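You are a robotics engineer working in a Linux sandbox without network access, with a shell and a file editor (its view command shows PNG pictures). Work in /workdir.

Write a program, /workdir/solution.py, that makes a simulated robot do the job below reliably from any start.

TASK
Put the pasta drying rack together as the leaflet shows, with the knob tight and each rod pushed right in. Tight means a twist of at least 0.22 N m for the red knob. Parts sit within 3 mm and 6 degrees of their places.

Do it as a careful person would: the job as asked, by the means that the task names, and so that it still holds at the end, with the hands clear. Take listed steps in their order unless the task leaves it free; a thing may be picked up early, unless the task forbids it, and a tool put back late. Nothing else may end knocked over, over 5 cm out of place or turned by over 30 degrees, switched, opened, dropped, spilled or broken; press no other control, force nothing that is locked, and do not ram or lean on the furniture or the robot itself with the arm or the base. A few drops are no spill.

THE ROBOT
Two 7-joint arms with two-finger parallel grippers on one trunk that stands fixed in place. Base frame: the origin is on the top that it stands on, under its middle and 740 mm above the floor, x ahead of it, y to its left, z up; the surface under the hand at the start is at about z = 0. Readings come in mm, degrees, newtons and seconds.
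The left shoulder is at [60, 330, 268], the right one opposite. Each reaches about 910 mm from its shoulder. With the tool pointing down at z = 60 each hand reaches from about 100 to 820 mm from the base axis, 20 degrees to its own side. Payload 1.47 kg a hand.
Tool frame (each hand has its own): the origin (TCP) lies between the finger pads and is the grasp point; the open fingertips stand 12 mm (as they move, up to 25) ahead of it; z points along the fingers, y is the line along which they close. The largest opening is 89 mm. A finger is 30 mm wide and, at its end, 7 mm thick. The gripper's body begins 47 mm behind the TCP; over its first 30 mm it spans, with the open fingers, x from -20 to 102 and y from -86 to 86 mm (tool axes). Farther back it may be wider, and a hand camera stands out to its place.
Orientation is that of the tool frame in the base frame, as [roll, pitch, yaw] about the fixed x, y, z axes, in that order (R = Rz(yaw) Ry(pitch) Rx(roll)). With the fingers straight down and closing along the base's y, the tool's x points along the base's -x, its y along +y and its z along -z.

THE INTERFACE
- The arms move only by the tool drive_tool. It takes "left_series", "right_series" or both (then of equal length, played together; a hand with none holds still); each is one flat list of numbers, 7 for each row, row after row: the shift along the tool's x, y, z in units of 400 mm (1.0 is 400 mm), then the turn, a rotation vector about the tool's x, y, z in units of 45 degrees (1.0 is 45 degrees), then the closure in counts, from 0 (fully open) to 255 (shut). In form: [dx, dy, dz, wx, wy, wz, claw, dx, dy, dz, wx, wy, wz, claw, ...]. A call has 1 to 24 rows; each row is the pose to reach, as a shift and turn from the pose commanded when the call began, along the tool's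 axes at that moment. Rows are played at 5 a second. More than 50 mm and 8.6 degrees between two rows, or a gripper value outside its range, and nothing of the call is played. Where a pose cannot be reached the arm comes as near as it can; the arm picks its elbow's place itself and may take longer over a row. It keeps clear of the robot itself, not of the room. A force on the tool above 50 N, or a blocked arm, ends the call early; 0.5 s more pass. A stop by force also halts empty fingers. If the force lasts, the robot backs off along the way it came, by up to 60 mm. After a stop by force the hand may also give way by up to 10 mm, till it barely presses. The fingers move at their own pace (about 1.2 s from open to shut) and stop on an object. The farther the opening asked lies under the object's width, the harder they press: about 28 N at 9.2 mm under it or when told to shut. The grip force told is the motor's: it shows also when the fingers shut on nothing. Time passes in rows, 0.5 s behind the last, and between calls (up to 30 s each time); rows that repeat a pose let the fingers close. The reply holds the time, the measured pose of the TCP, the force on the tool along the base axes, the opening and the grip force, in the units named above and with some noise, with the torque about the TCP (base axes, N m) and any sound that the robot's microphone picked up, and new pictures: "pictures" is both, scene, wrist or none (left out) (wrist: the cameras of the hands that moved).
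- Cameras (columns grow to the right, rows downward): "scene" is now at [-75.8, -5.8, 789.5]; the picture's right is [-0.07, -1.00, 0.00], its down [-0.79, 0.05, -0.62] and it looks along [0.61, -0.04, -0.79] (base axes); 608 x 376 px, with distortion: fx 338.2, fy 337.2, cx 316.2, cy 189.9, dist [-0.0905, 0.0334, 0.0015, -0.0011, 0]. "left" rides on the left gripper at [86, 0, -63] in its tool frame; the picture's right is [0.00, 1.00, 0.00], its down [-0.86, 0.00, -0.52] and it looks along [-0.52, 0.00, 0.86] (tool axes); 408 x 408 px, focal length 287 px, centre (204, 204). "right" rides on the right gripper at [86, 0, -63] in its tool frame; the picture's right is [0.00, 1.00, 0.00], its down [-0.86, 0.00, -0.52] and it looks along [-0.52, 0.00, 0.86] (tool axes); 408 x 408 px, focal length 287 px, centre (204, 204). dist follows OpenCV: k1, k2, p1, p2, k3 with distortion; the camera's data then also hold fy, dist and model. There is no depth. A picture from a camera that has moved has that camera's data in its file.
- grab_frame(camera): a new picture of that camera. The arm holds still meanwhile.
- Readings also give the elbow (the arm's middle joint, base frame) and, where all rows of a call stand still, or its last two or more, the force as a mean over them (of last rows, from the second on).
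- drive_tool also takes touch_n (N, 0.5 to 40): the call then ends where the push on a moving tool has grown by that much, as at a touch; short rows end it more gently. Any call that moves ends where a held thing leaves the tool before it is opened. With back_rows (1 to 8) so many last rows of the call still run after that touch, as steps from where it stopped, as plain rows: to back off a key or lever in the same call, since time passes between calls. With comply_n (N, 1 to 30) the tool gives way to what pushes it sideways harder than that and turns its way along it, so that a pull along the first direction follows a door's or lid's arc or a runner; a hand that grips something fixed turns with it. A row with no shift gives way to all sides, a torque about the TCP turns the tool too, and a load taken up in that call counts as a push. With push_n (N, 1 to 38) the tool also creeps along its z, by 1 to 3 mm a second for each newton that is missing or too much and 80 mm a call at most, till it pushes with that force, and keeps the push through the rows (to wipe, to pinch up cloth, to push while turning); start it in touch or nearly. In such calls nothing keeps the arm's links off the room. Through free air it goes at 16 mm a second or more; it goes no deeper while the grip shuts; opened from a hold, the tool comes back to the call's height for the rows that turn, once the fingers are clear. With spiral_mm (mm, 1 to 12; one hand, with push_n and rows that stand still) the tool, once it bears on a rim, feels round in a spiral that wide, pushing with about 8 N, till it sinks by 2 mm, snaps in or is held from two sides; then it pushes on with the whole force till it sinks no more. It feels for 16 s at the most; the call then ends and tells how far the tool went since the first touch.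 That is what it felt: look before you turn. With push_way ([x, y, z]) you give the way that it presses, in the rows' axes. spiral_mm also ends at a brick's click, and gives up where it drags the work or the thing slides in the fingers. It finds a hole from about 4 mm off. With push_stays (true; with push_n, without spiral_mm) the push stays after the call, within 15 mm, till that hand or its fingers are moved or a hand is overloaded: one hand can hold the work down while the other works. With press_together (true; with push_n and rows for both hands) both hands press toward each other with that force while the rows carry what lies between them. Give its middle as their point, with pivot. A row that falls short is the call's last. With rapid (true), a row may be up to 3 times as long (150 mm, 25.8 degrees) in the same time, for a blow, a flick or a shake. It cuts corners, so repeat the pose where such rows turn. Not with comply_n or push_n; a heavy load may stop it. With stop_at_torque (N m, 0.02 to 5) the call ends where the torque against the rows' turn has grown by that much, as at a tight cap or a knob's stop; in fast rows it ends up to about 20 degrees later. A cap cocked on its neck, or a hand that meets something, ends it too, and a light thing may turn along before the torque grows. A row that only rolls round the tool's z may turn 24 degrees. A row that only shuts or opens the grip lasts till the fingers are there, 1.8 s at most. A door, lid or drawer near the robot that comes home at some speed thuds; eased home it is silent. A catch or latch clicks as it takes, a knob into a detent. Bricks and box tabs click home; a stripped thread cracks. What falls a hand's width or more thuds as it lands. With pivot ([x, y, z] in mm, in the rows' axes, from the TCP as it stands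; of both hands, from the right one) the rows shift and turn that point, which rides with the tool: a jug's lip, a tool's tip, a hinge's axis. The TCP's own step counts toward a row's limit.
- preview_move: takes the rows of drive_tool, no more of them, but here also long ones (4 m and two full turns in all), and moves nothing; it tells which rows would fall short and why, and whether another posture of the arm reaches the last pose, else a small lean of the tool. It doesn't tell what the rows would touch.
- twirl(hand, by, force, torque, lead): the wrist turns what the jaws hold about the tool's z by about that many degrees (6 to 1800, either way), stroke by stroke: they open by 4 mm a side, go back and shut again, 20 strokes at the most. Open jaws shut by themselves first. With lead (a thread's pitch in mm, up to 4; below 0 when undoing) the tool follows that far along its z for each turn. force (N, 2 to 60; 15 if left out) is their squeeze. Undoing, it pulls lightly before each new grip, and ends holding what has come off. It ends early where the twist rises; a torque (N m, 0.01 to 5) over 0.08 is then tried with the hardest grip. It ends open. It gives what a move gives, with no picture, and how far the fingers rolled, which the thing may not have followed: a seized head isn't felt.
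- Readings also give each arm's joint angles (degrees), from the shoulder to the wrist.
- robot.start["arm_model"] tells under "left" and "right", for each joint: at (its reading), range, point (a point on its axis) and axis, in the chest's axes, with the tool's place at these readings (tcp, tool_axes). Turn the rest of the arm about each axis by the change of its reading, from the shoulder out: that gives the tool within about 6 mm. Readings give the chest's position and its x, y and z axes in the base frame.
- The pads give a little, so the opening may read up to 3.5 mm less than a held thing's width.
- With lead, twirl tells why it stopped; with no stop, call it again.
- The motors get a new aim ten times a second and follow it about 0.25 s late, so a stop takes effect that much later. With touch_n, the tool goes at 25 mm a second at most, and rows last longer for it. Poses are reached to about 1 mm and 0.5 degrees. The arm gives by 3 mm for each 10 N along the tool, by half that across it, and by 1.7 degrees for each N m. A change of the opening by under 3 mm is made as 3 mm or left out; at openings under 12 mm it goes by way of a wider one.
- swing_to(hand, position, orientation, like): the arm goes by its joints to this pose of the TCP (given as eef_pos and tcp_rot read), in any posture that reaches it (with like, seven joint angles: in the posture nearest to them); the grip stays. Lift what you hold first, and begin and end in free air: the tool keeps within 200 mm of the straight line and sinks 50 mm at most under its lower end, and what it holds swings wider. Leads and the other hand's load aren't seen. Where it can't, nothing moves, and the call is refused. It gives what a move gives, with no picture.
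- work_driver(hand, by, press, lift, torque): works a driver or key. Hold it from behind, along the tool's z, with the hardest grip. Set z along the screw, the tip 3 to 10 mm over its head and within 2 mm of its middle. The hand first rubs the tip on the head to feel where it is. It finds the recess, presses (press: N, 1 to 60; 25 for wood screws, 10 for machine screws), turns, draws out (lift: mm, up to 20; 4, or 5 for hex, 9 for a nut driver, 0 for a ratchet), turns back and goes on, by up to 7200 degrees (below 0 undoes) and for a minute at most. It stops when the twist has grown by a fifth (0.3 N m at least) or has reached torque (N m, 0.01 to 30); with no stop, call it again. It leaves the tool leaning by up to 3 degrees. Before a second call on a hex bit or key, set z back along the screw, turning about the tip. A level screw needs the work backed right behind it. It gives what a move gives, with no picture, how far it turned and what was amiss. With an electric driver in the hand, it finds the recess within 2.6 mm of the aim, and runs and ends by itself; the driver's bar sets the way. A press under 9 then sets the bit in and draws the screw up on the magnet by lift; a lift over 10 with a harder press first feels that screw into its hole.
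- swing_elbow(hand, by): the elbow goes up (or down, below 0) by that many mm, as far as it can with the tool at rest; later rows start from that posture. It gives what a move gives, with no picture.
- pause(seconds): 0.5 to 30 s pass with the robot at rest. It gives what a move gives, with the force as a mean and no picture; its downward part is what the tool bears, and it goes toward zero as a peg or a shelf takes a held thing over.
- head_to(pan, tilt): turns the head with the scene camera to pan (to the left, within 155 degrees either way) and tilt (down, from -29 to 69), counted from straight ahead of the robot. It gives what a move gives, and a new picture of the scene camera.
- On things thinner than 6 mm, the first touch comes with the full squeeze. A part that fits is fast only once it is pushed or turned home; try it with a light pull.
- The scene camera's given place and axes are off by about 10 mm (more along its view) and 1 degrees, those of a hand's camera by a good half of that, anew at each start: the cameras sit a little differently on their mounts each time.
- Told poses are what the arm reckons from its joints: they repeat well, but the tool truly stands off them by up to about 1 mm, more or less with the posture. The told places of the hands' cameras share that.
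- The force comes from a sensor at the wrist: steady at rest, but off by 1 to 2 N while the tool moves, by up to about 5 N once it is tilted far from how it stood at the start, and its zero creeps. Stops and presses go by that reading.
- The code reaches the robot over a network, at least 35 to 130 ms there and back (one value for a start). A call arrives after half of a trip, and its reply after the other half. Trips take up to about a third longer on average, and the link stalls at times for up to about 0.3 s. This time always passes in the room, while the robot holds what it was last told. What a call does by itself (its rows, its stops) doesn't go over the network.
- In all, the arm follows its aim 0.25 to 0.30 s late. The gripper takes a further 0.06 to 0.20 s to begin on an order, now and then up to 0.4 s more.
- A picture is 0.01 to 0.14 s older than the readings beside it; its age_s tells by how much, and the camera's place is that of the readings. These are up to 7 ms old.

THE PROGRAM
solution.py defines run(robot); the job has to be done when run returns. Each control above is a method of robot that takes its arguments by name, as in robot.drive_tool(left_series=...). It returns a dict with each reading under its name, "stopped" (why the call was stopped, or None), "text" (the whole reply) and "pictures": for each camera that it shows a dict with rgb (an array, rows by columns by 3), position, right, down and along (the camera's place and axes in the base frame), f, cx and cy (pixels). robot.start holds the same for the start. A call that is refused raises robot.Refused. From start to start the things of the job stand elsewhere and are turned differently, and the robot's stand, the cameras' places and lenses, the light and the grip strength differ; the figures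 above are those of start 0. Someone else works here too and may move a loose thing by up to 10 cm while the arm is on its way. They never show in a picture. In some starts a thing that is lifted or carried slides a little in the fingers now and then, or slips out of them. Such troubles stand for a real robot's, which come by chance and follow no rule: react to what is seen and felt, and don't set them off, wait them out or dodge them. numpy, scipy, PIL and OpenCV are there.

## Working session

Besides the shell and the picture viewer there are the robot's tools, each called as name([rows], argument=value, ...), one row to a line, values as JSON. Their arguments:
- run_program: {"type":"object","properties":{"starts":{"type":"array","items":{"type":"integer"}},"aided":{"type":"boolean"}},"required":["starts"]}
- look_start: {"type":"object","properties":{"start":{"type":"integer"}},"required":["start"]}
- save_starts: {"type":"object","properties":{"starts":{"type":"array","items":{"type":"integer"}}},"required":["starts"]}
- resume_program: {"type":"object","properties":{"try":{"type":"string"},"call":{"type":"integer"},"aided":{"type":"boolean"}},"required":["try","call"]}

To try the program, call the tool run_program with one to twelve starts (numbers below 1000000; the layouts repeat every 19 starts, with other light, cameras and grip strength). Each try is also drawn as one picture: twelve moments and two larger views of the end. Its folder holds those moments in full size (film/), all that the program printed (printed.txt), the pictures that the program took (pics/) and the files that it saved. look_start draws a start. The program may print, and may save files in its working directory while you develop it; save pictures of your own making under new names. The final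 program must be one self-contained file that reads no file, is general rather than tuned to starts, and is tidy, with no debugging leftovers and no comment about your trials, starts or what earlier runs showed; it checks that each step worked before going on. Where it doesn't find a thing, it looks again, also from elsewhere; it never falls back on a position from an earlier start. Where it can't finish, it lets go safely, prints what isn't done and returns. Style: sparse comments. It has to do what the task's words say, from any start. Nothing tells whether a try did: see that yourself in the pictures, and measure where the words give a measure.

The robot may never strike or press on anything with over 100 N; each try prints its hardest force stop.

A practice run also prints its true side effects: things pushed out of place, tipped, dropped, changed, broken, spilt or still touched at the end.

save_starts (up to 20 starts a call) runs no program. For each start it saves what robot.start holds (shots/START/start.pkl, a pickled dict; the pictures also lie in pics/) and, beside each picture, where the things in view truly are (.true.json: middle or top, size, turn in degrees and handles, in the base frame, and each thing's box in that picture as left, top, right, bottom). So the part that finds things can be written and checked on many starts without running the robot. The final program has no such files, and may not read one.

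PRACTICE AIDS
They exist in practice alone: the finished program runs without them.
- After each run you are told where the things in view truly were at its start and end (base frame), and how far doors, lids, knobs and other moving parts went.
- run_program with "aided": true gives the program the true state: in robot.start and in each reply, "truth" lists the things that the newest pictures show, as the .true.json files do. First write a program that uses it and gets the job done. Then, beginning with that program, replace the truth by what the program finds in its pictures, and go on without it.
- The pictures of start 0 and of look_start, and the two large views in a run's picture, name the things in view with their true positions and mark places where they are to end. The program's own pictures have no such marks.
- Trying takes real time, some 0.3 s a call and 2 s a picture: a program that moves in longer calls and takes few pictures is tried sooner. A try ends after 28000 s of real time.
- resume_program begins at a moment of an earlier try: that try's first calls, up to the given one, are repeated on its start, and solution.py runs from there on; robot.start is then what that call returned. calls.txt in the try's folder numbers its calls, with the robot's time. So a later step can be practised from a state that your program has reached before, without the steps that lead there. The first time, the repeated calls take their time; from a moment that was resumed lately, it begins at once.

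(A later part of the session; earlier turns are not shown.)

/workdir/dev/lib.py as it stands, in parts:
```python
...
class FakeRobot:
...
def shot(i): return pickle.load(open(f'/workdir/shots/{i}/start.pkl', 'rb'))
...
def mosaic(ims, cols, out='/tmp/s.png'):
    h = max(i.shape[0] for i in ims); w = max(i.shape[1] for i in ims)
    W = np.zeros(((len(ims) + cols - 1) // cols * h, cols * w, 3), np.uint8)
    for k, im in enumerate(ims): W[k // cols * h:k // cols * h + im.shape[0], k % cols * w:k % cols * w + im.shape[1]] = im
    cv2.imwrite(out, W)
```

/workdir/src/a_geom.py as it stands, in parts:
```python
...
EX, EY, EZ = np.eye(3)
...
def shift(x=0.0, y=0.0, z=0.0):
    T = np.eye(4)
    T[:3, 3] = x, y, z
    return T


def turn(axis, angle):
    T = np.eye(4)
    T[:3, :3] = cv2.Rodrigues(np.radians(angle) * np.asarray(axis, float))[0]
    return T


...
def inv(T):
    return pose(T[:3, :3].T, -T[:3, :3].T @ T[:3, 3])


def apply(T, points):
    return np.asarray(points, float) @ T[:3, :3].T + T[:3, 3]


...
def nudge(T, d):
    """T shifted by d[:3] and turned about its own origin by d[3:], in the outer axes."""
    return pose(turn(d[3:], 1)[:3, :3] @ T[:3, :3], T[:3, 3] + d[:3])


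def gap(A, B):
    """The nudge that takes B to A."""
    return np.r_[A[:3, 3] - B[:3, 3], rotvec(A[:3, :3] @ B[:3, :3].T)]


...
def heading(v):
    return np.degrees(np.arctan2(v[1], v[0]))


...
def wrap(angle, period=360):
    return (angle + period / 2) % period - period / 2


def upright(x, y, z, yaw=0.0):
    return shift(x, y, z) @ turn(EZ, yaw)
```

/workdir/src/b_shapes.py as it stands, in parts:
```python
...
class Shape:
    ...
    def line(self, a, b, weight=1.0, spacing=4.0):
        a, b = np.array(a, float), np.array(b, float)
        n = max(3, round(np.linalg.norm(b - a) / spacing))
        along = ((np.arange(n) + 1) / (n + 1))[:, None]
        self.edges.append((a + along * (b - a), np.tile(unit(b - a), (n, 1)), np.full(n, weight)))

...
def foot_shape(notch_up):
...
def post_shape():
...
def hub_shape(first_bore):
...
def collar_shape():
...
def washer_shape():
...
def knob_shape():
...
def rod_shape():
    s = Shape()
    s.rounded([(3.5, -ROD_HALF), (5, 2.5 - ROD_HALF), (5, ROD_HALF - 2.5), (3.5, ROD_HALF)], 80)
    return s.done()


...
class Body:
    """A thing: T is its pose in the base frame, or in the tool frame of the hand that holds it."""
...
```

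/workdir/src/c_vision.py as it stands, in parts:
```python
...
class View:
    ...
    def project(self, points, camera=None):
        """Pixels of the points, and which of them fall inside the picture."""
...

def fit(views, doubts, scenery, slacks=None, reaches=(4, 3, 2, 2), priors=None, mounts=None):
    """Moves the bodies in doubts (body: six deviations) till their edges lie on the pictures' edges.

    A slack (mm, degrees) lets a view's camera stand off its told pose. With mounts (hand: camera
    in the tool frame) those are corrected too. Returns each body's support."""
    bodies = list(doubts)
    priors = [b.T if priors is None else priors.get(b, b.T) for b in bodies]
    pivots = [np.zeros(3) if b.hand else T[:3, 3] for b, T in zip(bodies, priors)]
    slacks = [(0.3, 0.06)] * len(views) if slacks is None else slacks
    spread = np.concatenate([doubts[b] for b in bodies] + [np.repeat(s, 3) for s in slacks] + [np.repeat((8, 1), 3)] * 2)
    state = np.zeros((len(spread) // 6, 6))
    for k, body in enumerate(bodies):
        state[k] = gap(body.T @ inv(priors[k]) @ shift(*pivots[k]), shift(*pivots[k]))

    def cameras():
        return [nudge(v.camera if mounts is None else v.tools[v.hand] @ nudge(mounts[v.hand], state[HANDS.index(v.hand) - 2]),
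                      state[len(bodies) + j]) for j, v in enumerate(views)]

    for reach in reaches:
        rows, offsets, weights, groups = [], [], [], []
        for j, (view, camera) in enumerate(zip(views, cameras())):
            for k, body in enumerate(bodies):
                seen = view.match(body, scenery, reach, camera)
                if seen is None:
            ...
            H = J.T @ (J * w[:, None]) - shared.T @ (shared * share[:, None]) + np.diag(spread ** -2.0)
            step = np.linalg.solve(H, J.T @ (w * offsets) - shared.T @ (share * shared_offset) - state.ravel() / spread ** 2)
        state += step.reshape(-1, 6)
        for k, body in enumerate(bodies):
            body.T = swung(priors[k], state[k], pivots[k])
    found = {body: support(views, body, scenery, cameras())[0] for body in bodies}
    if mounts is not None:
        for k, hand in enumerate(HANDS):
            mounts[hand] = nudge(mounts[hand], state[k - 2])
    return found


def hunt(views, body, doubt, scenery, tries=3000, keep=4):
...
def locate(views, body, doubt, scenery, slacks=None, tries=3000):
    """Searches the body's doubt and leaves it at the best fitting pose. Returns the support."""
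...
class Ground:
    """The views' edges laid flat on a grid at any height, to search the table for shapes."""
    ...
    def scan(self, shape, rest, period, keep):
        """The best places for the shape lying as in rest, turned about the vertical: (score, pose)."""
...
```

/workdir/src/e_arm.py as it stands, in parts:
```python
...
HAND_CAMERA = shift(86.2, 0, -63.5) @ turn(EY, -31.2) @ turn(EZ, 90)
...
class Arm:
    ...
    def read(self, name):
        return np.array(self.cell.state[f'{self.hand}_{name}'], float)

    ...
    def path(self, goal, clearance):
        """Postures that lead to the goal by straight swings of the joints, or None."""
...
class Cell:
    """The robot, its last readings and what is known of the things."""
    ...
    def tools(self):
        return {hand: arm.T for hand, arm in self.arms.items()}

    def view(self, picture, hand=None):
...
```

run_program(starts=[14,15,16,17,18], aided=true)

```text
start 14: the program ran to its end; ended at 34 s after 24 calls; force stops 0; side effects: none; picture: runs/008_start14/film.png
truly, at the start (base frame, mm): notched foot middle [493.0, -77.0, 12.0], turned -161.0 degrees; arched foot middle [388.0, -380.0, 22.0], turned 90.0 degrees; rack post middle [464.0, -361.0, 35.0], turned -180.0 degrees; pale hub middle [553.0, -534.0, 29.0], turned 81.0 degrees; drying rod middle [649.0, 173.0, 27.0], turned -2.0 degrees; drying rod middle [611.0, 174.0, 27.0], turned -2.0 degrees; drying rod middle [573.0, 176.0, 27.0], turned -2.0 degrees; drying rod middle [535.0, 177.0, 27.0], turned -2.0 degrees; red collar middle [430.0, -192.0, 18.0], turned -101.0 degrees; dark hub middle [553.0, -375.0, 29.0], turned 90.0 degrees; drying rod middle [497.0, 178.0, 27.0], turned -2.0 degrees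; drying rod middle [459.0, 180.0, 27.0], turned -2.0 degrees; drying rod middle [421.0, 181.0, 27.0], turned -2.0 degrees; drying rod middle [383.0, 183.0, 27.0], turned -2.0 degrees; brass washer middle [638.0, -420.0, 19.0], turned 90.0 degrees; red knob middle [645.0, -357.0, 26.0], turned -159.0 degrees
truly, at the end (base frame, mm): notched foot middle [493.0, -77.0, 12.0], turned -161.0 degrees; arched foot middle [388.0, -380.0, 22.0], turned 90.0 degrees; rack post middle [464.0, -361.0, 35.0], turned -180.0 degrees; pale hub middle [553.0, -534.0, 29.0], turned 81.0 degrees; drying rod middle [649.0, 173.0, 27.0], turned -2.0 degrees; drying rod middle [611.0, 174.0, 27.0], turned -2.0 degrees; drying rod middle [573.0, 176.0, 27.0], turned -2.0 degrees; drying rod middle [535.0, 177.0, 27.0], turned -2.0 degrees; red collar middle [430.0, -192.0, 18.0], turned -101.0 degrees; dark hub middle [553.0, -375.0, 29.0], turned 90.0 degrees; drying rod middle [497.0, 178.0, 27.0], turned -2.0 degrees; drying rod middle [459.0, 180.0, 27.0], turned -2.0 degrees; drying rod middle [421.0, 181.0, 27.0], turned -2.0 degrees; drying rod middle [383.0, 183.0, 27.0], turned -2.0 degrees; brass washer middle [638.0, -420.0, 19.0], turned 90.0 degrees; red knob middle [645.0, -357.0, 26.0], turned -159.0 degrees
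0.7709879801303932 [311.4   -7.18   0.21]

start 15: the program ran to its end; ended at 33 s after 24 calls; force stops 0; side effects: none; picture: runs/008_start15/film.png
truly, at the start (base frame, mm): notched foot middle [595.0, -10.0, 12.0], turned -2.0 degrees; arched foot middle [390.0, -386.0, 22.0], turned 91.0 degrees; rack post middle [465.0, -367.0, 35.0], turned -179.0 degrees; pale hub middle [569.0, -519.0, 29.0], turned -25.0 degrees; drying rod middle [646.0, 222.0, 27.0], turned 3.0 degrees; drying rod middle [608.0, 220.0, 27.0], turned 3.0 degrees; drying rod middle [570.0, 218.0, 27.0], turned 3.0 degrees; drying rod middle [532.0, 216.0, 27.0], turned 3.0 degrees; red collar middle [661.0, -274.0, 18.0], turned -23.0 degrees; dark hub middle [555.0, -379.0, 29.0], turned 91.0 degrees; drying rod middle [494.0, 214.0, 27.0], turned 3.0 degrees; drying rod middle [457.0, 212.0, 27.0], turned 3.0 degrees; drying rod middle [419.0, 210.0, 27.0], turned 3.0 degrees; drying rod middle [381.0, 208.0, 27.0], turned 3.0 degrees; brass washer middle [640.0, -423.0, 19.0], turned 91.0 degrees; red knob middle [639.0, -333.0, 26.0], turned 91.0 degrees
truly, at the end (base frame, mm): notched foot middle [595.0, -10.0, 12.0], turned -2.0 degrees; arched foot middle [390.0, -386.0, 22.0], turned 91.0 degrees; rack post middle [465.0, -367.0, 35.0], turned -179.0 degrees; pale hub middle [569.0, -519.0, 29.0], turned -25.0 degrees; drying rod middle [646.0, 222.0, 27.0], turned 3.0 degrees; drying rod middle [608.0, 220.0, 27.0], turned 3.0 degrees; drying rod middle [570.0, 218.0, 27.0], turned 3.0 degrees; drying rod middle [532.0, 216.0, 27.0], turned 3.0 degrees; red collar middle [661.0, -274.0, 18.0], turned -23.0 degrees; dark hub middle [555.0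, -379.0, 29.0], turned 91.0 degrees; drying rod middle [494.0, 214.0, 27.0], turned 3.0 degrees; drying rod middle [457.0, 212.0, 27.0], turned 3.0 degrees; drying rod middle [419.0, 210.0, 27.0], turned 3.0 degrees; drying rod middle [381.0, 208.0, 27.0], turned 3.0 degrees; brass washer middle [640.0, -423.0, 19.0], turned 91.0 degrees; red knob middle [639.0, -333.0, 26.0], turned 91.0 degrees
0.638900923830848 [303.09  -6.05   0.1 ]

start 16: the program ran to its end; ended at 34 s after 25 calls; force stops 0; side effects: none; picture: runs/008_start16/film.png
truly, at the start (base frame, mm): notched foot middle [515.0, 71.0, 12.0], turned 37.0 degrees; arched foot middle [338.0, -230.0, 22.0], turned 90.0 degrees; rack post middle [414.0, -211.0, 35.0], turned -180.0 degrees; pale hub middle [530.0, -379.0, 29.0], turned -17.0 degrees; drying rod middle [604.0, 352.0, 27.0], turned -1.0 degrees; drying rod middle [566.0, 353.0, 27.0], turned -1.0 degrees; drying rod middle [528.0, 353.0, 27.0], turned -1.0 degrees; drying rod middle [490.0, 354.0, 27.0], turned -1.0 degrees; red collar middle [605.0, -124.0, 18.0], turned 90.0 degrees; dark hub middle [503.0, -225.0, 29.0], turned 90.0 degrees; drying rod middle [452.0, 354.0, 27.0], turned -1.0 degrees; drying rod middle [414.0, 355.0, 27.0], turned -1.0 degrees; drying rod middle [376.0, 355.0, 27.0], turned -1.0 degrees; drying rod middle [338.0, 356.0, 27.0], turned -1.0 degrees; brass washer middle [588.0, -270.0, 19.0], turned 90.0 degrees; red knob middle [618.0, -180.0, 26.0], turned 86.0 degrees
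truly, at the end (base frame, mm): notched foot middle [515.0, 71.0, 12.0], turned 37.0 degrees; arched foot middle [338.0, -230.0, 22.0], turned 90.0 degrees; rack post middle [414.0, -211.0, 35.0], turned -180.0 degrees; pale hub middle [530.0, -379.0, 29.0], turned -17.0 degrees; drying rod middle [604.0, 352.0, 27.0], turned -1.0 degrees; drying rod middle [566.0, 353.0, 27.0], turned -1.0 degrees; drying rod middle [528.0, 353.0, 27.0], turned -1.0 degrees; drying rod middle [490.0, 354.0, 27.0], turned -1.0 degrees; red collar middle [605.0, -124.0, 18.0], turned 90.0 degrees; dark hub middle [503.0, -225.0, 29.0], turned 90.0 degrees; drying rod middle [452.0, 354.0, 27.0], turned -1.0 degrees; drying rod middle [414.0, 355.0, 27.0], turned -1.0 degrees; drying rod middle [376.0, 355.0, 27.0], turned -1.0 degrees; drying rod middle [338.0, 356.0, 27.0], turned -1.0 degrees; brass washer middle [588.0, -270.0, 19.0], turned 90.0 degrees; red knob middle [618.0, -180.0, 26.0], turned 86.0 degrees
0.6891652262522986 [284.02  13.86   0.17]

start 17: the program ran to its end; ended at 34 s after 24 calls; force stops 0; side effects: none; picture: runs/008_start17/film.png
truly, at the start (base frame, mm): notched foot middle [523.0, -30.0, 12.0], turned 10.0 degrees; arched foot middle [388.0, -330.0, 22.0], turned 90.0 degrees; rack post middle [464.0, -311.0, 35.0], turned -180.0 degrees; pale hub middle [553.0, -435.0, 29.0], turned 90.0 degrees; drying rod middle [660.0, 270.0, 27.0], turned 2.0 degrees; drying rod middle [622.0, 269.0, 27.0], turned 2.0 degrees; drying rod middle [584.0, 267.0, 27.0], turned 2.0 degrees; drying rod middle [546.0, 266.0, 27.0], turned 2.0 degrees; red collar middle [663.0, -147.0, 18.0], turned -104.0 degrees; dark hub middle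 [553.0, -325.0, 29.0], turned 90.0 degrees; drying rod middle [508.0, 265.0, 27.0], turned 2.0 degrees; drying rod middle [470.0, 263.0, 27.0], turned 2.0 degrees; drying rod middle [432.0, 262.0, 27.0], turned 2.0 degrees; drying rod middle [394.0, 261.0, 27.0], turned 2.0 degrees; brass washer middle [638.0, -370.0, 19.0], turned 90.0 degrees; red knob middle [655.0, -274.0, 26.0], turned 102.0 degrees
truly, at the end (base frame, mm): notched foot middle [523.0, -30.0, 12.0], turned 10.0 degrees; arched foot middle [388.0, -330.0, 22.0], turned 90.0 degrees; rack post middle [464.0, -311.0, 35.0], turned -180.0 degrees; pale hub middle [553.0, -435.0, 29.0], turned 90.0 degrees; drying rod middle [660.0, 270.0, 27.0], turned 2.0 degrees; drying rod middle [622.0, 269.0, 27.0], turned 2.0 degrees; drying rod middle [584.0, 267.0, 27.0], turned 2.0 degrees; drying rod middle [546.0, 266.0, 27.0], turned 2.0 degrees; red collar middle [663.0, -147.0, 18.0], turned -104.0 degrees; dark hub middle [553.0, -325.0, 29.0], turned 90.0 degrees; drying rod middle [508.0, 265.0, 27.0], turned 2.0 degrees; drying rod middle [470.0, 263.0, 27.0], turned 2.0 degrees; drying rod middle [432.0, 262.0, 27.0], turned 2.0 degrees; drying rod middle [394.0, 261.0, 27.0], turned 2.0 degrees; brass washer middle [638.0, -370.0, 19.0], turned 90.0 degrees; red knob middle [655.0, -274.0, 26.0], turned 102.0 degrees
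0.8101421764839486 [322.59  21.59  -0.02]

start 18: the program ran to its end; ended at 33 s after 24 calls; force stops 0; side effects: none; picture: runs/008_start18/film.png
truly, at the start (base frame, mm): notched foot middle [526.0, -1.0, 12.0], turned -14.0 degrees; arched foot middle [388.0, -280.0, 22.0], turned 90.0 degrees; rack post middle [464.0, -261.0, 35.0], turned -180.0 degrees; pale hub middle [553.0, -385.0, 29.0], turned 90.0 degrees; drying rod middle [627.0, 252.0, 27.0], turned 1.0 degrees; drying rod middle [589.0, 252.0, 27.0], turned 1.0 degrees; drying rod middle [551.0, 251.0, 27.0], turned 1.0 degrees; drying rod middle [513.0, 251.0, 27.0], turned 1.0 degrees; red collar middle [384.0, -126.0, 18.0], turned -29.0 degrees; dark hub middle [553.0, -275.0, 29.0], turned 90.0 degrees; drying rod middle [475.0, 250.0, 27.0], turned 1.0 degrees; drying rod middle [437.0, 250.0, 27.0], turned 1.0 degrees; drying rod middle [399.0, 249.0, 27.0], turned 1.0 degrees; drying rod middle [361.0, 249.0, 27.0], turned 1.0 degrees; brass washer middle [638.0, -320.0, 19.0], turned 90.0 degrees; red knob middle [660.0, -260.0, 26.0], turned -2.0 degrees
truly, at the end (base frame, mm): notched foot middle [526.0, -1.0, 12.0], turned -14.0 degrees; arched foot middle [388.0, -280.0, 22.0], turned 90.0 degrees; rack post middle [464.0, -261.0, 35.0], turned -180.0 degrees; pale hub middle [553.0, -385.0, 29.0], turned 90.0 degrees; drying rod middle [627.0, 252.0, 27.0], turned 1.0 degrees; drying rod middle [589.0, 252.0, 27.0], turned 1.0 degrees; drying rod middle [551.0, 251.0, 27.0], turned 1.0 degrees; drying rod middle [513.0, 251.0, 27.0], turned 1.0 degrees; red collar middle [384.0, -126.0, 18.0], turned -29.0 degrees; dark hub middle [553.0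, -275.0, 29.0], turned 90.0 degrees; drying rod middle [475.0, 250.0, 27.0], turned 1.0 degrees; drying rod middle [437.0, 250.0, 27.0], turned 1.0 degrees; drying rod middle [399.0, 249.0, 27.0], turned 1.0 degrees; drying rod middle [361.0, 249.0, 27.0], turned 1.0 degrees; brass washer middle [638.0, -320.0, 19.0], turned 90.0 degrees; red knob middle [660.0, -260.0, 26.0], turned -2.0 degrees
0.7872045749599242 [307.34  -2.66   0.01]
```

```bash
cd /workdir && cat >> dev/lib.py <<'EOF'
def rundir(i):
    return sorted(d for d in glob.glob(f'/workdir/runs/00[678]_start{i}'))[-1]
def load(d, numbers=None, cell=None, start=None):
    """views recorded in a run folder"""
    out = []
    for f in sorted(glob.glob(d + '/v*.pkl')):
        n = int(f[-7:-4])
        if numbers is not None and n not in numbers: continue
        r = pickle.load(open(f, 'rb'))
        if cell is None:
            cell = Cell(FakeRobot(shot(int(d.split('start')[-1].split('_')[0].strip('/')) % 19) if start is None else start))
        cell.state.update(r['state']); cell.mounts.update(r['mounts'])
        v = cell.view(r['picture'], r['hand']); v.rec = r; v.number = n; out.append(v)
    return cell, out
def bgr(v): return np.ascontiguousarray(v.rgb[..., ::-1])
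EOF
cat > /tmp/a.py <<'EOF'
import sys; sys.path.insert(0,'/workdir/dev')
from lib import *
ims=[]
for i in range(19):
    c,vs=load(rundir(i),[6])
    v=vs[0]
    ims.append(bgr(v)[20:260,30:380])
mosaic(ims,5)
EOF
python3 /tmp/a.py
```

```text
(no output)
```

View /tmp/s.png

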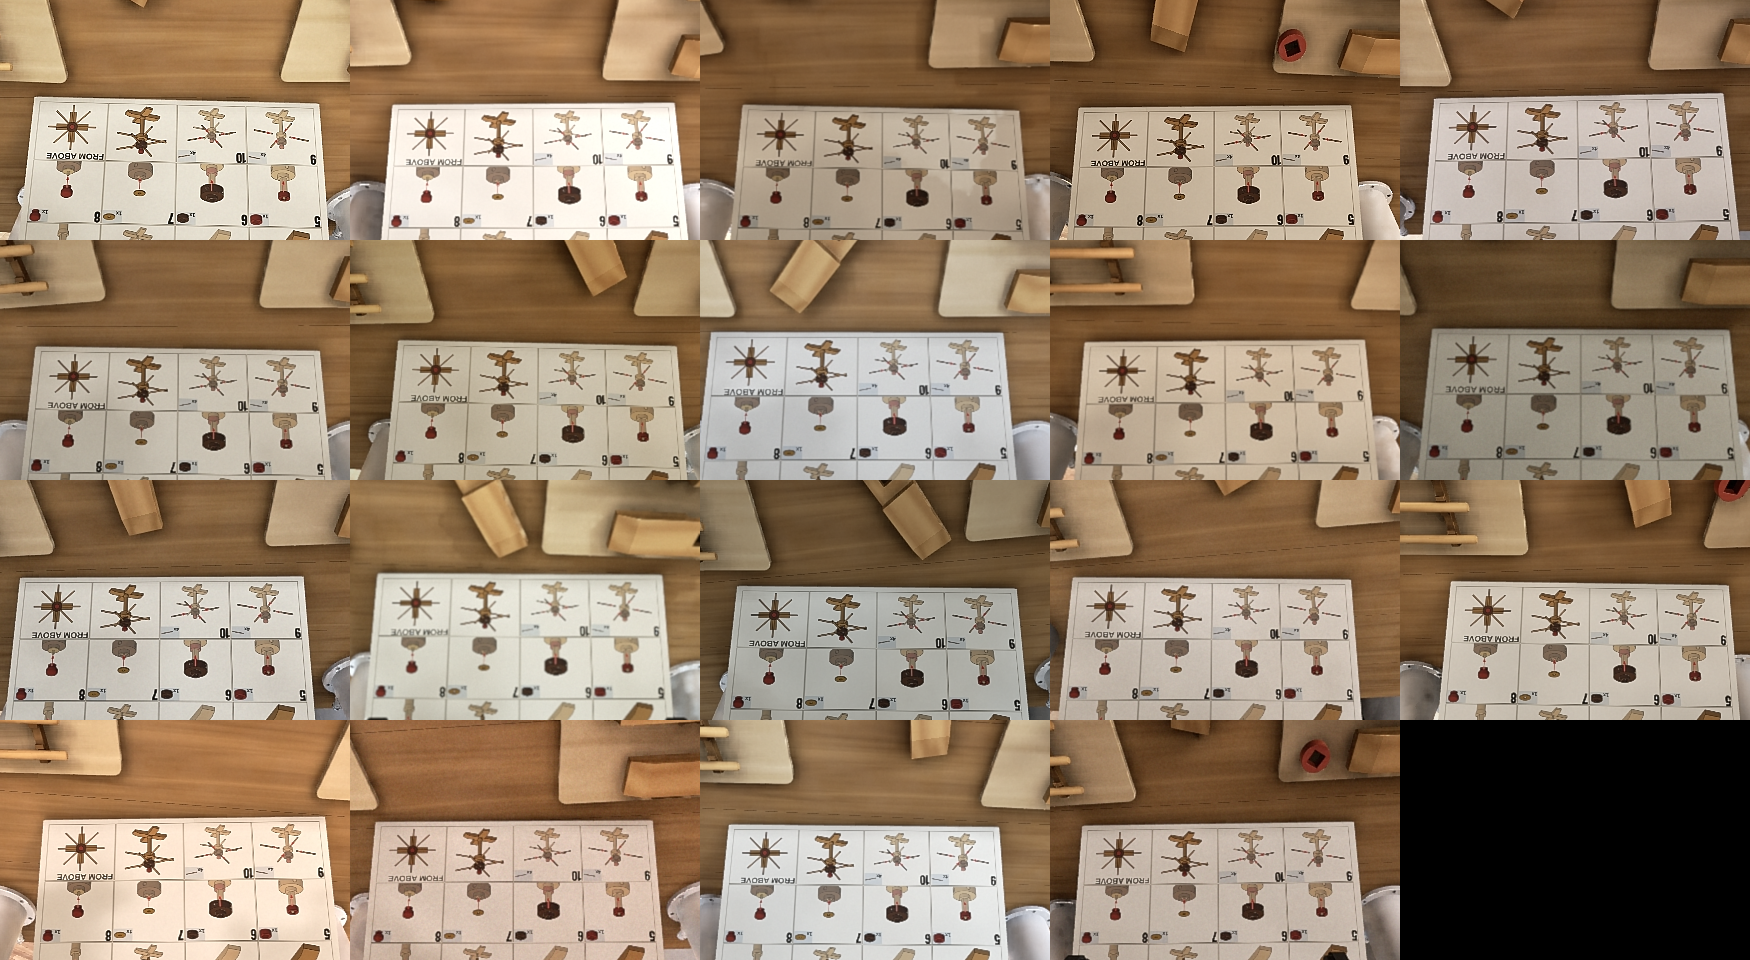

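```bash
cd /workdir && cat > /tmp/a.py <<'EOF'
import sys; sys.path.insert(0,'/workdir/dev')
from lib import *
c,vs=load(rundir(12))
mosaic([bgr(v)[:, :408] if v.hand else bgr(v)[:,100:508] for v in vs],4)
EOF
python3 /tmp/a.py
```

```text
(no output)
```

View /tmp/s.png

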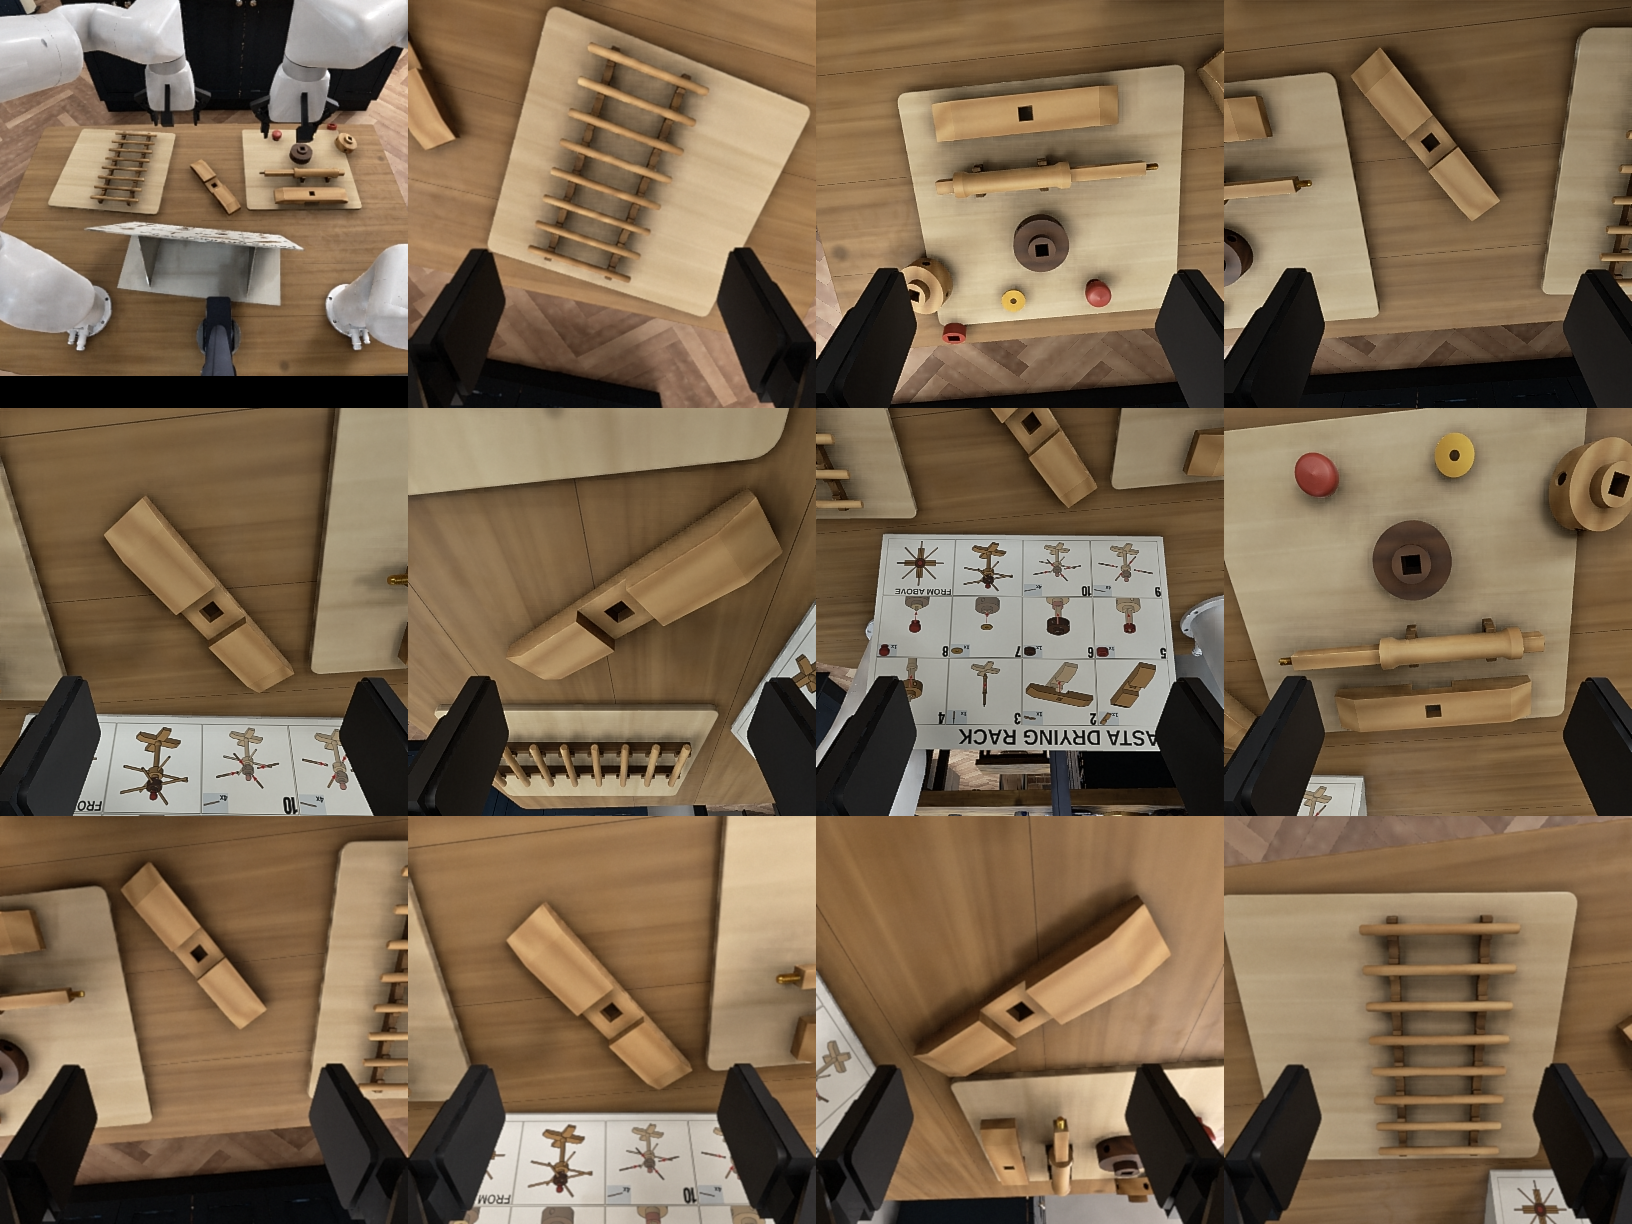

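```bash
cd /workdir && cat >> dev/lib.py <<'EOF'
def run_truth(vs):
    seen = {}
    for v in vs:
        for t in v.rec['state'].get('truth', []): seen[(t['name'], tuple(t['centre']))] = t
    return list(seen.values())
EOF
cat > /tmp/a.py <<'EOF'
import sys; sys.path.insert(0,'/workdir/dev')
from lib import *
shapes={'notched foot':(foot_shape(True),shift(),180),'arched foot':(foot_shape(False),shift(z=10),180),
 'rack post':(post_shape(),shift(z=35)@turn(EY,90)@shift(z=-133.5),360),'pale hub':(hub_shape(0),shift(z=10),90),'dark hub':(hub_shape(45),shift(z=10),90),
 'red collar':(collar_shape(),shift(z=10),90),'brass washer':(washer_shape(),shift(z=18),1),'red knob':(knob_shape(),shift(z=10),1),'drying rod':(rod_shape(),shift(z=27)@turn(EY,90),180)}
for i in map(int,sys.argv[1:]):
    c,vs=load(rundir(i)); tr=run_truth(vs)
    L=vs[1].rec['bodies'][0][1]
    t0=time.time()
    for name,(shape,rest,period) in shapes.items():
        view,mid={'notched foot':(vs[3],(210,0,0)),'drying rod':(vs[1],(210,300,0))}.get(name,(vs[2],(230,-300,0)))
        g=Ground([view],apply(L,mid),270,2,[])
        t1=time.time()
        res=g.scan(shape,rest,period,12 if 'rod' in name else 5)
        C=np.array([t['centre'] for t in tr if t['name']==name])
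        print(i,name,round(time.time()-t1,1),[(round(float(s),2),int(np.linalg.norm(C[:,:2]-apply(T,shape.middle)[:2],axis=1).min())) for s,T in res])
EOF
python3 /tmp/a.py 0 9 12 13
```

```text
0 notched foot 0.5 [(0.67, 4), (0.3, 94), (0.3, 35), (0.25, 36), (0.24, 142)]
0 arched foot 0.4 [(0.6, 7), (0.46, 42), (0.45, 54), (0.43, 42), (0.4, 55)]
0 rack post 1.7 [(0.51, 4), (0.38, 39), (0.37, 61), (0.35, 353), (0.34, 85)]
0 pale hub 0.1 [(0.7, 177), (0.44, 91), (0.36, 4), (0.31, 205), (0.28, 156)]
0 dark hub 0.1 [(0.69, 2), (0.44, 142), (0.35, 179), (0.33, 83), (0.29, 76)]
0 red collar 0.0 [(0.75, 1), (0.67, 152), (0.47, 288), (0.46, 142), (0.39, 88)]
0 brass washer 0.0 [(0.63, 3), (0.57, 92), (0.55, 56), (0.46, 92), (0.27, 176)]
0 red knob 0.0 [(0.81, 4), (0.72, 135), (0.72, 49), (0.56, 92), (0.36, 208)]
0 drying rod 0.2 [(0.75, 6), (0.74, 7), (0.71, 6), (0.71, 6), (0.68, 7), (0.67, 5), (0.67, 7), (0.67, 5), (0.63, 75), (0.62, 105), (0.58, 31), (0.56, 195)]
9 notched foot 0.5 [(0.66, 5), (0.29, 94), (0.28, 39), (0.27, 92), (0.27, 139)]
9 arched foot 0.5 [(0.65, 1), (0.46, 16), (0.44, 42), (0.41, 60), (0.41, 44)]
9 rack post 1.7 [(0.49, 1), (0.44, 22), (0.4, 123), (0.39, 110), (0.38, 124)]
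9 pale hub 0.1 [(0.69, 129), (0.57, 4), (0.25, 208), (0.24, 159), (0.22, 105)]
9 dark hub 0.1 [(0.66, 4), (0.59, 127), (0.29, 79), (0.26, 90), (0.25, 164)]
9 red collar 0.0 [(0.69, 184), (0.68, 303), (0.49, 334), (0.42, 195), (0.34, 135)]
9 brass washer 0.0 [(0.63, 7), (0.48, 109), (0.46, 91), (0.4, 72), (0.25, 255)]
9 red knob 0.0 [(0.69, 60), (0.66, 7), (0.59, 84), (0.58, 164), (0.35, 153)]
9 drying rod 0.2 [(0.69, 5), (0.68, 5), (0.67, 249), (0.67, 5), (0.66, 8), (0.66, 6), (0.64, 7), (0.63, 5), (0.59, 85), (0.59, 113), (0.58, 53), (0.58, 33)]
12 notched foot 0.5 [(0.75, 7), (0.37, 52), (0.32, 27), (0.32, 40), (0.31, 82)]
12 arched foot 0.5 [(0.68, 7), (0.46, 12), (0.46, 23), (0.43, 34), (0.42, 56)]
12 rack post 1.8 [(0.49, 7), (0.42, 24), (0.4, 37), (0.4, 108), (0.39, 14)]
12 pale hub 0.1 [(0.75, 178), (0.34, 5), (0.31, 26), (0.29, 269), (0.28, 241)]
12 dark hub 0.1 [(0.71, 7), (0.33, 175), (0.3, 108), (0.27, 152), (0.26, 78)]
12 red collar 0.0 [(0.69, 186), (0.49, 329), (0.43, 222), (0.42, 108), (0.4, 8)]
12 brass washer 0.0 [(0.65, 10), (0.51, 130), (0.47, 86), (0.39, 105), (0.32, 136)]
12 red knob 0.0 [(0.8, 12), (0.71, 111), (0.64, 204), (0.63, 97), (0.47, 240)]
12 drying rod 0.2 [(0.7, 7), (0.68, 5), (0.67, 5), (0.67, 7), (0.67, 4), (0.67, 5), (0.63, 8), (0.63, 5), (0.62, 17), (0.59, 179), (0.58, 62), (0.58, 189)]
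13 notched foot 0.6 [(0.71, 1), (0.36, 87), (0.35, 42), (0.3, 37), (0.26, 59)]
13 arched foot 0.5 [(0.63, 3), (0.4, 33), (0.39, 52), (0.38, 61), (0.36, 72)]
13 rack post 1.7 [(0.48, 206), (0.48, 193), (0.47, 109), (0.47, 109), (0.43, 195)]
13 pale hub 0.1 [(0.71, 166), (0.53, 4), (0.3, 265), (0.28, 199), (0.27, 117)]
13 dark hub 0.1 [(0.67, 0), (0.54, 162), (0.27, 76), (0.26, 68), (0.25, 165)]
13 red collar 0.0 [(0.63, 361), (0.63, 218), (0.47, 150), (0.46, 237), (0.45, 157)]
13 brass washer 0.0 [(0.66, 1), (0.47, 73), (0.44, 126), (0.41, 90), (0.34, 92)]
13 red knob 0.0 [(0.66, 90), (0.59, 4), (0.58, 211), (0.53, 93), (0.42, 29)]
13 drying rod 0.2 [(0.76, 172), (0.76, 169), (0.76, 178), (0.73, 3), (0.69, 4), (0.69, 1), (0.68, 3), (0.68, 4), (0.67, 3), (0.66, 5), (0.66, 2), (0.64, 74)]
```

```bash
cd /workdir && python3 - <<'EOF'
import re
s=open('src/c_vision.py').read()
s=s.replace("priors=None, mounts=None):\n    \"\"\"Moves","priors=None, mounts=None, starts=None):\n    \"\"\"Moves")
s=s.replace("""        state[k] = gap(body.T @ inv(priors[k]) @ shift(*pivots[k]), shift(*pivots[k]))
""","""        state[k] = gap(body.T @ inv(priors[k]) @ shift(*pivots[k]), shift(*pivots[k]))
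    for j, camera in enumerate(starts or []):
        state[len(bodies) + j] = gap(camera, views[j].camera)
""")
s=s.replace("""            mounts[hand] = nudge(mounts[hand], state[k - 2])
""","""            mounts[hand] = nudge(mounts[hand], state[k - 2])
        for view in views:
            view.camera = view.tools[view.hand] @ mounts[view.hand]
""")
open('src/c_vision.py','w').write(s)
EOF
cat > dev/t_cal.py <<'EOF'
from lib import *
out={}
for i in map(int,sys.argv[1:]):
    c,vs=load(rundir(i)); tr=run_truth(vs)
    L=vs[1].rec['bodies'][0][1]
    t0=time.time()
    b=Body('foot',foot_shape(True))
    b.T=Ground([vs[3]],apply(L,(210,0,0)),270,2,[]).scan(b.shape,np.eye(4),180,1)[0][1]
    locate([vs[3]],b,(3,3,3,.5,.5,2),[])
    views=[vs[k] for k in (3,4,5,8,9,10)]
    T=b.T; starts=[]; sc=[]
    for v in views:
        b.T=T
        sc.append(locate([v],b,(6,6,4,.5,.5,1),[],tries=1500))
        starts.append(T@inv(b.T)@v.camera)
    b.T=T
    flat=upright(*T[:2,3],0,heading(T[:3,0]))
    s=fit(views,{b:(8,8,.7,.1,.1,3)},[],[(0.4,0.08)]*6,(3,2,2,2),{b:flat},c.mounts,starts)
    C=[t for t in tr if t['name']=='notched foot'][0]
    print(i,np.array(sc),round(s[b],2),'err',b.T[:3,3]-C['centre']+12*EZ,round(wrap(heading(b.T[:3,0])-C['yaw'],180),1),'L',gap(c.mounts['left'],HAND_CAMERA),'R',gap(c.mounts['right'],HAND_CAMERA),round(time.time()-t0,1))
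    pickle.dump((c.mounts,b.T),open(f'/tmp/cal{i}.pkl','wb'))
EOF
cd dev && (python3 t_cal.py 0 1 2 3 4 5 6 7 8 9 > /tmp/o1 & python3 t_cal.py 10 11 12 13 14 15 16 17 18 > /tmp/o2; wait); cat /tmp/o1 /tmp/o2
```

```text
0 [0.84 0.88 0.84 0.82 0.87 0.81] 0.86 err [ 0.38 -0.19  0.16] -0.4 L [ 1.19  4.26 -2.37 -0.04 -0.23 -0.44] R [-4.32 -3.14  6.74  0.43 -0.1  -0.58] 3.5
1 [0.72 0.82 0.74 0.79 0.84 0.79] 0.81 err [ 0.85 -0.64 -0.03] -0.8 L [ 2.07  5.65 -7.6   0.02  0.06  0.15] R [ 4.94  5.16  4.51  1.27 -0.41  1.14] 2.6
2 [0.83 0.84 0.82 0.84 0.89 0.85] 0.86 err [-0.74 -0.61 -0.05] -0.1 L [ 0.58  0.81  3.66 -0.02 -0.09 -0.1 ] R [ 5.59 -2.53  1.1  -0.56 -0.12 -0.47] 2.6
3 [0.79 0.84 0.78 0.73 0.79 0.78] 0.8 err [ 0.31  0.74 -0.28] -0.3 L [-4.23 -4.35 -0.74  0.16 -0.41 -0.1 ] R [ 2.52  2.07 -5.69 -0.18  0.24  0.24] 2.4
4 [0.81 0.85 0.82 0.78 0.82 0.8 ] 0.83 err [ 0.08 -0.49 -0.03] 0.2 L [ 6.06 -1.36 -4.49  0.01 -0.08 -0.69] R [-6.49  1.17  4.7   0.23  0.51  0.25] 2.5
5 [0.83 0.86 0.81 0.84 0.86 0.81] 0.85 err [ 0.34 -0.41 -0.04] -0.2 L [0.26 2.91 6.77 0.37 0.24 0.38] R [-1.93  1.53 10.09  0.1   0.89 -0.05] 2.9
6 [0.86 0.78 0.78 0.83 0.75 0.82] 0.81 err [-0.18  0.35  0.08] -0.1 L [-3.25  1.97 -6.53 -0.08  0.05 -0.74] R [ 0.92 -3.61 -2.19  0.32  0.26  0.03] 2.5
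7 [0.88 0.86 0.84 0.84 0.84 0.84] 0.86 err [ 0.32 -0.13  0.18] 0.5 L [-1.18 -0.29  0.23  0.13 -0.08 -0.19] R [-9.19  0.68  6.73 -0.43  0.06  0.89] 2.7
8 [0.82 0.84 0.78 0.79 0.82 0.78] 0.82 err [0.13 0.26 0.17] -0.4 L [-7.31  3.53  6.06 -0.12 -0.07 -0.41] R [-4.35 -1.63  1.34 -0.22 -0.11  0.28] 3.1
9 [0.77 0.81 0.75 0.79 0.82 0.68] 0.81 err [ 0.69 -0.1  -0.47] 0.0 L [  5.54 -10.44 -10.29  -0.06   0.34  -0.26] R [-4.54 -0.15  9.04  0.1   0.21  0.5 ] 2.5
10 [0.86 0.88 0.78 0.86 0.88 0.86] 0.87 err [ 0.26  0.01 -0.06] 0.3 L [ -0.35   3.48 -12.3   -0.32   0.46   0.6 ] R [ 1.42  1.23 -1.11  0.48  0.33 -0.12] 3.6
11 [0.75 0.75 0.7  0.82 0.83 0.9 ] 0.81 err [ 0.37 -0.41  0.37] -0.2 L [ 0.85  0.41 -4.18 -0.13 -0.05 -0.3 ] R [-6.15 -0.73  2.87 -0.08 -0.67  0.01] 2.6
12 [0.89 0.81 0.81 0.86 0.77 0.85] 0.85 err [ 0.47 -0.18 -0.02] 0.3 L [-1.98 -0.92 -9.15 -0.35 -0.06 -0.24] R [-5.84 -6.94  3.28  0.2   0.92 -0.61] 2.6
13 [0.89 0.81 0.81 0.86 0.84 0.85] 0.86 err [-0.94  0.1   0.23] 0.3 L [-3.19 -5.25  2.42  0.01 -0.15 -0.08] R [  8.15   0.46 -10.1   -0.05  -0.01  -0.23] 2.6
14 [0.86 0.8  0.79 0.8  0.74 0.83] 0.81 err [-0.32  0.1  -0.19] -0.0 L [ 7.03  7.52 -0.69  0.43 -0.32  0.09] R [ 5.63 10.79 -1.06  0.51 -0.37  0.4 ] 2.7
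15 [0.86 0.89 0.84 0.84 0.87 0.79] 0.87 err [-0.03 -0.97  0.22] -0.2 L [-1.64  5.39 -0.85 -0.29  0.19 -0.84] R [ 2.51 -2.81 -4.61  0.12  0.39  0.34] 2.9
16 [0.85 0.84 0.85 0.79 0.83 0.83] 0.85 err [0.44 0.09 0.39] 0.1 L [ 4.75  9.18 -5.44  0.26  0.3   0.06] R [ 3.62  1.2  -5.53  0.03 -0.27  0.25] 2.6
17 [0.85 0.84 0.76 0.81 0.8  0.82] 0.83 err [ 0.4   0.3  -0.09] 0.2 L [-9.13  0.18  4.01  0.19 -0.29  0.68] R [  6.46   8.13 -10.74   0.04  -0.02  -0.  ] 2.7
18 [0.81 0.79 0.77 0.76 0.74 0.76] 0.79 err [-0.03 -0.39  0.01] 0.6 L [  5.03  -4.49 -10.23   0.02  -0.25  -0.69] R [ 0.77  6.38 -8.5  -0.29 -0.12  0.43] 3.2
```

```bash
cd /workdir && cat >> dev/lib.py <<'EOF'
def survey_data(i):
    c,vs=load(rundir(i)); m,T=pickle.load(open(f'/tmp/cal{i}.pkl','rb'))
    c.mounts.update(m)
    for v in vs[1:]: v.camera=v.tools[v.hand]@m[v.hand]
    return c,vs,T
def ortho(v,xs,ys,z):
    P=np.dstack([*np.meshgrid(xs,ys,indexing='ij'),np.full((len(xs),len(ys)),z)])
    uv,ins=v.project(P)
    return cv2.remap(bgr(v),uv.astype(np.float32),None,cv2.INTER_CUBIC)*ins[...,None].astype(np.uint8)
EOF
cat > /tmp/a.py <<'EOF'
import sys; sys.path.insert(0,'/workdir/dev')
from lib import *
c,vs,T=survey_data(2)
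ims=[]
for k,ys in ((2,np.arange(-40,-480,-.6)),(1,np.arange(560,120,-.6))):
    xs=np.arange(740,300,-.6)
    im=ortho(vs[k],xs,ys,10.)
    for x in range(300,740,50):
        r=int((xs[0]-x)/.6); cv2.line(im,(0,r),(8,r),(0,255,0)); cv2.putText(im,str(x),(10,r+4),0,.4,(0,255,0))
    for y in range(-500,600,50):
        r=int((ys[0]-y)/.6); cv2.line(im,(r,0),(r,8),(0,255,0)); cv2.putText(im,str(y),(r-10,20),0,.4,(0,255,0))
    ims.append(im)
mosaic(ims,2)
EOF
python3 /tmp/a.py
```

```text
(no output)
```

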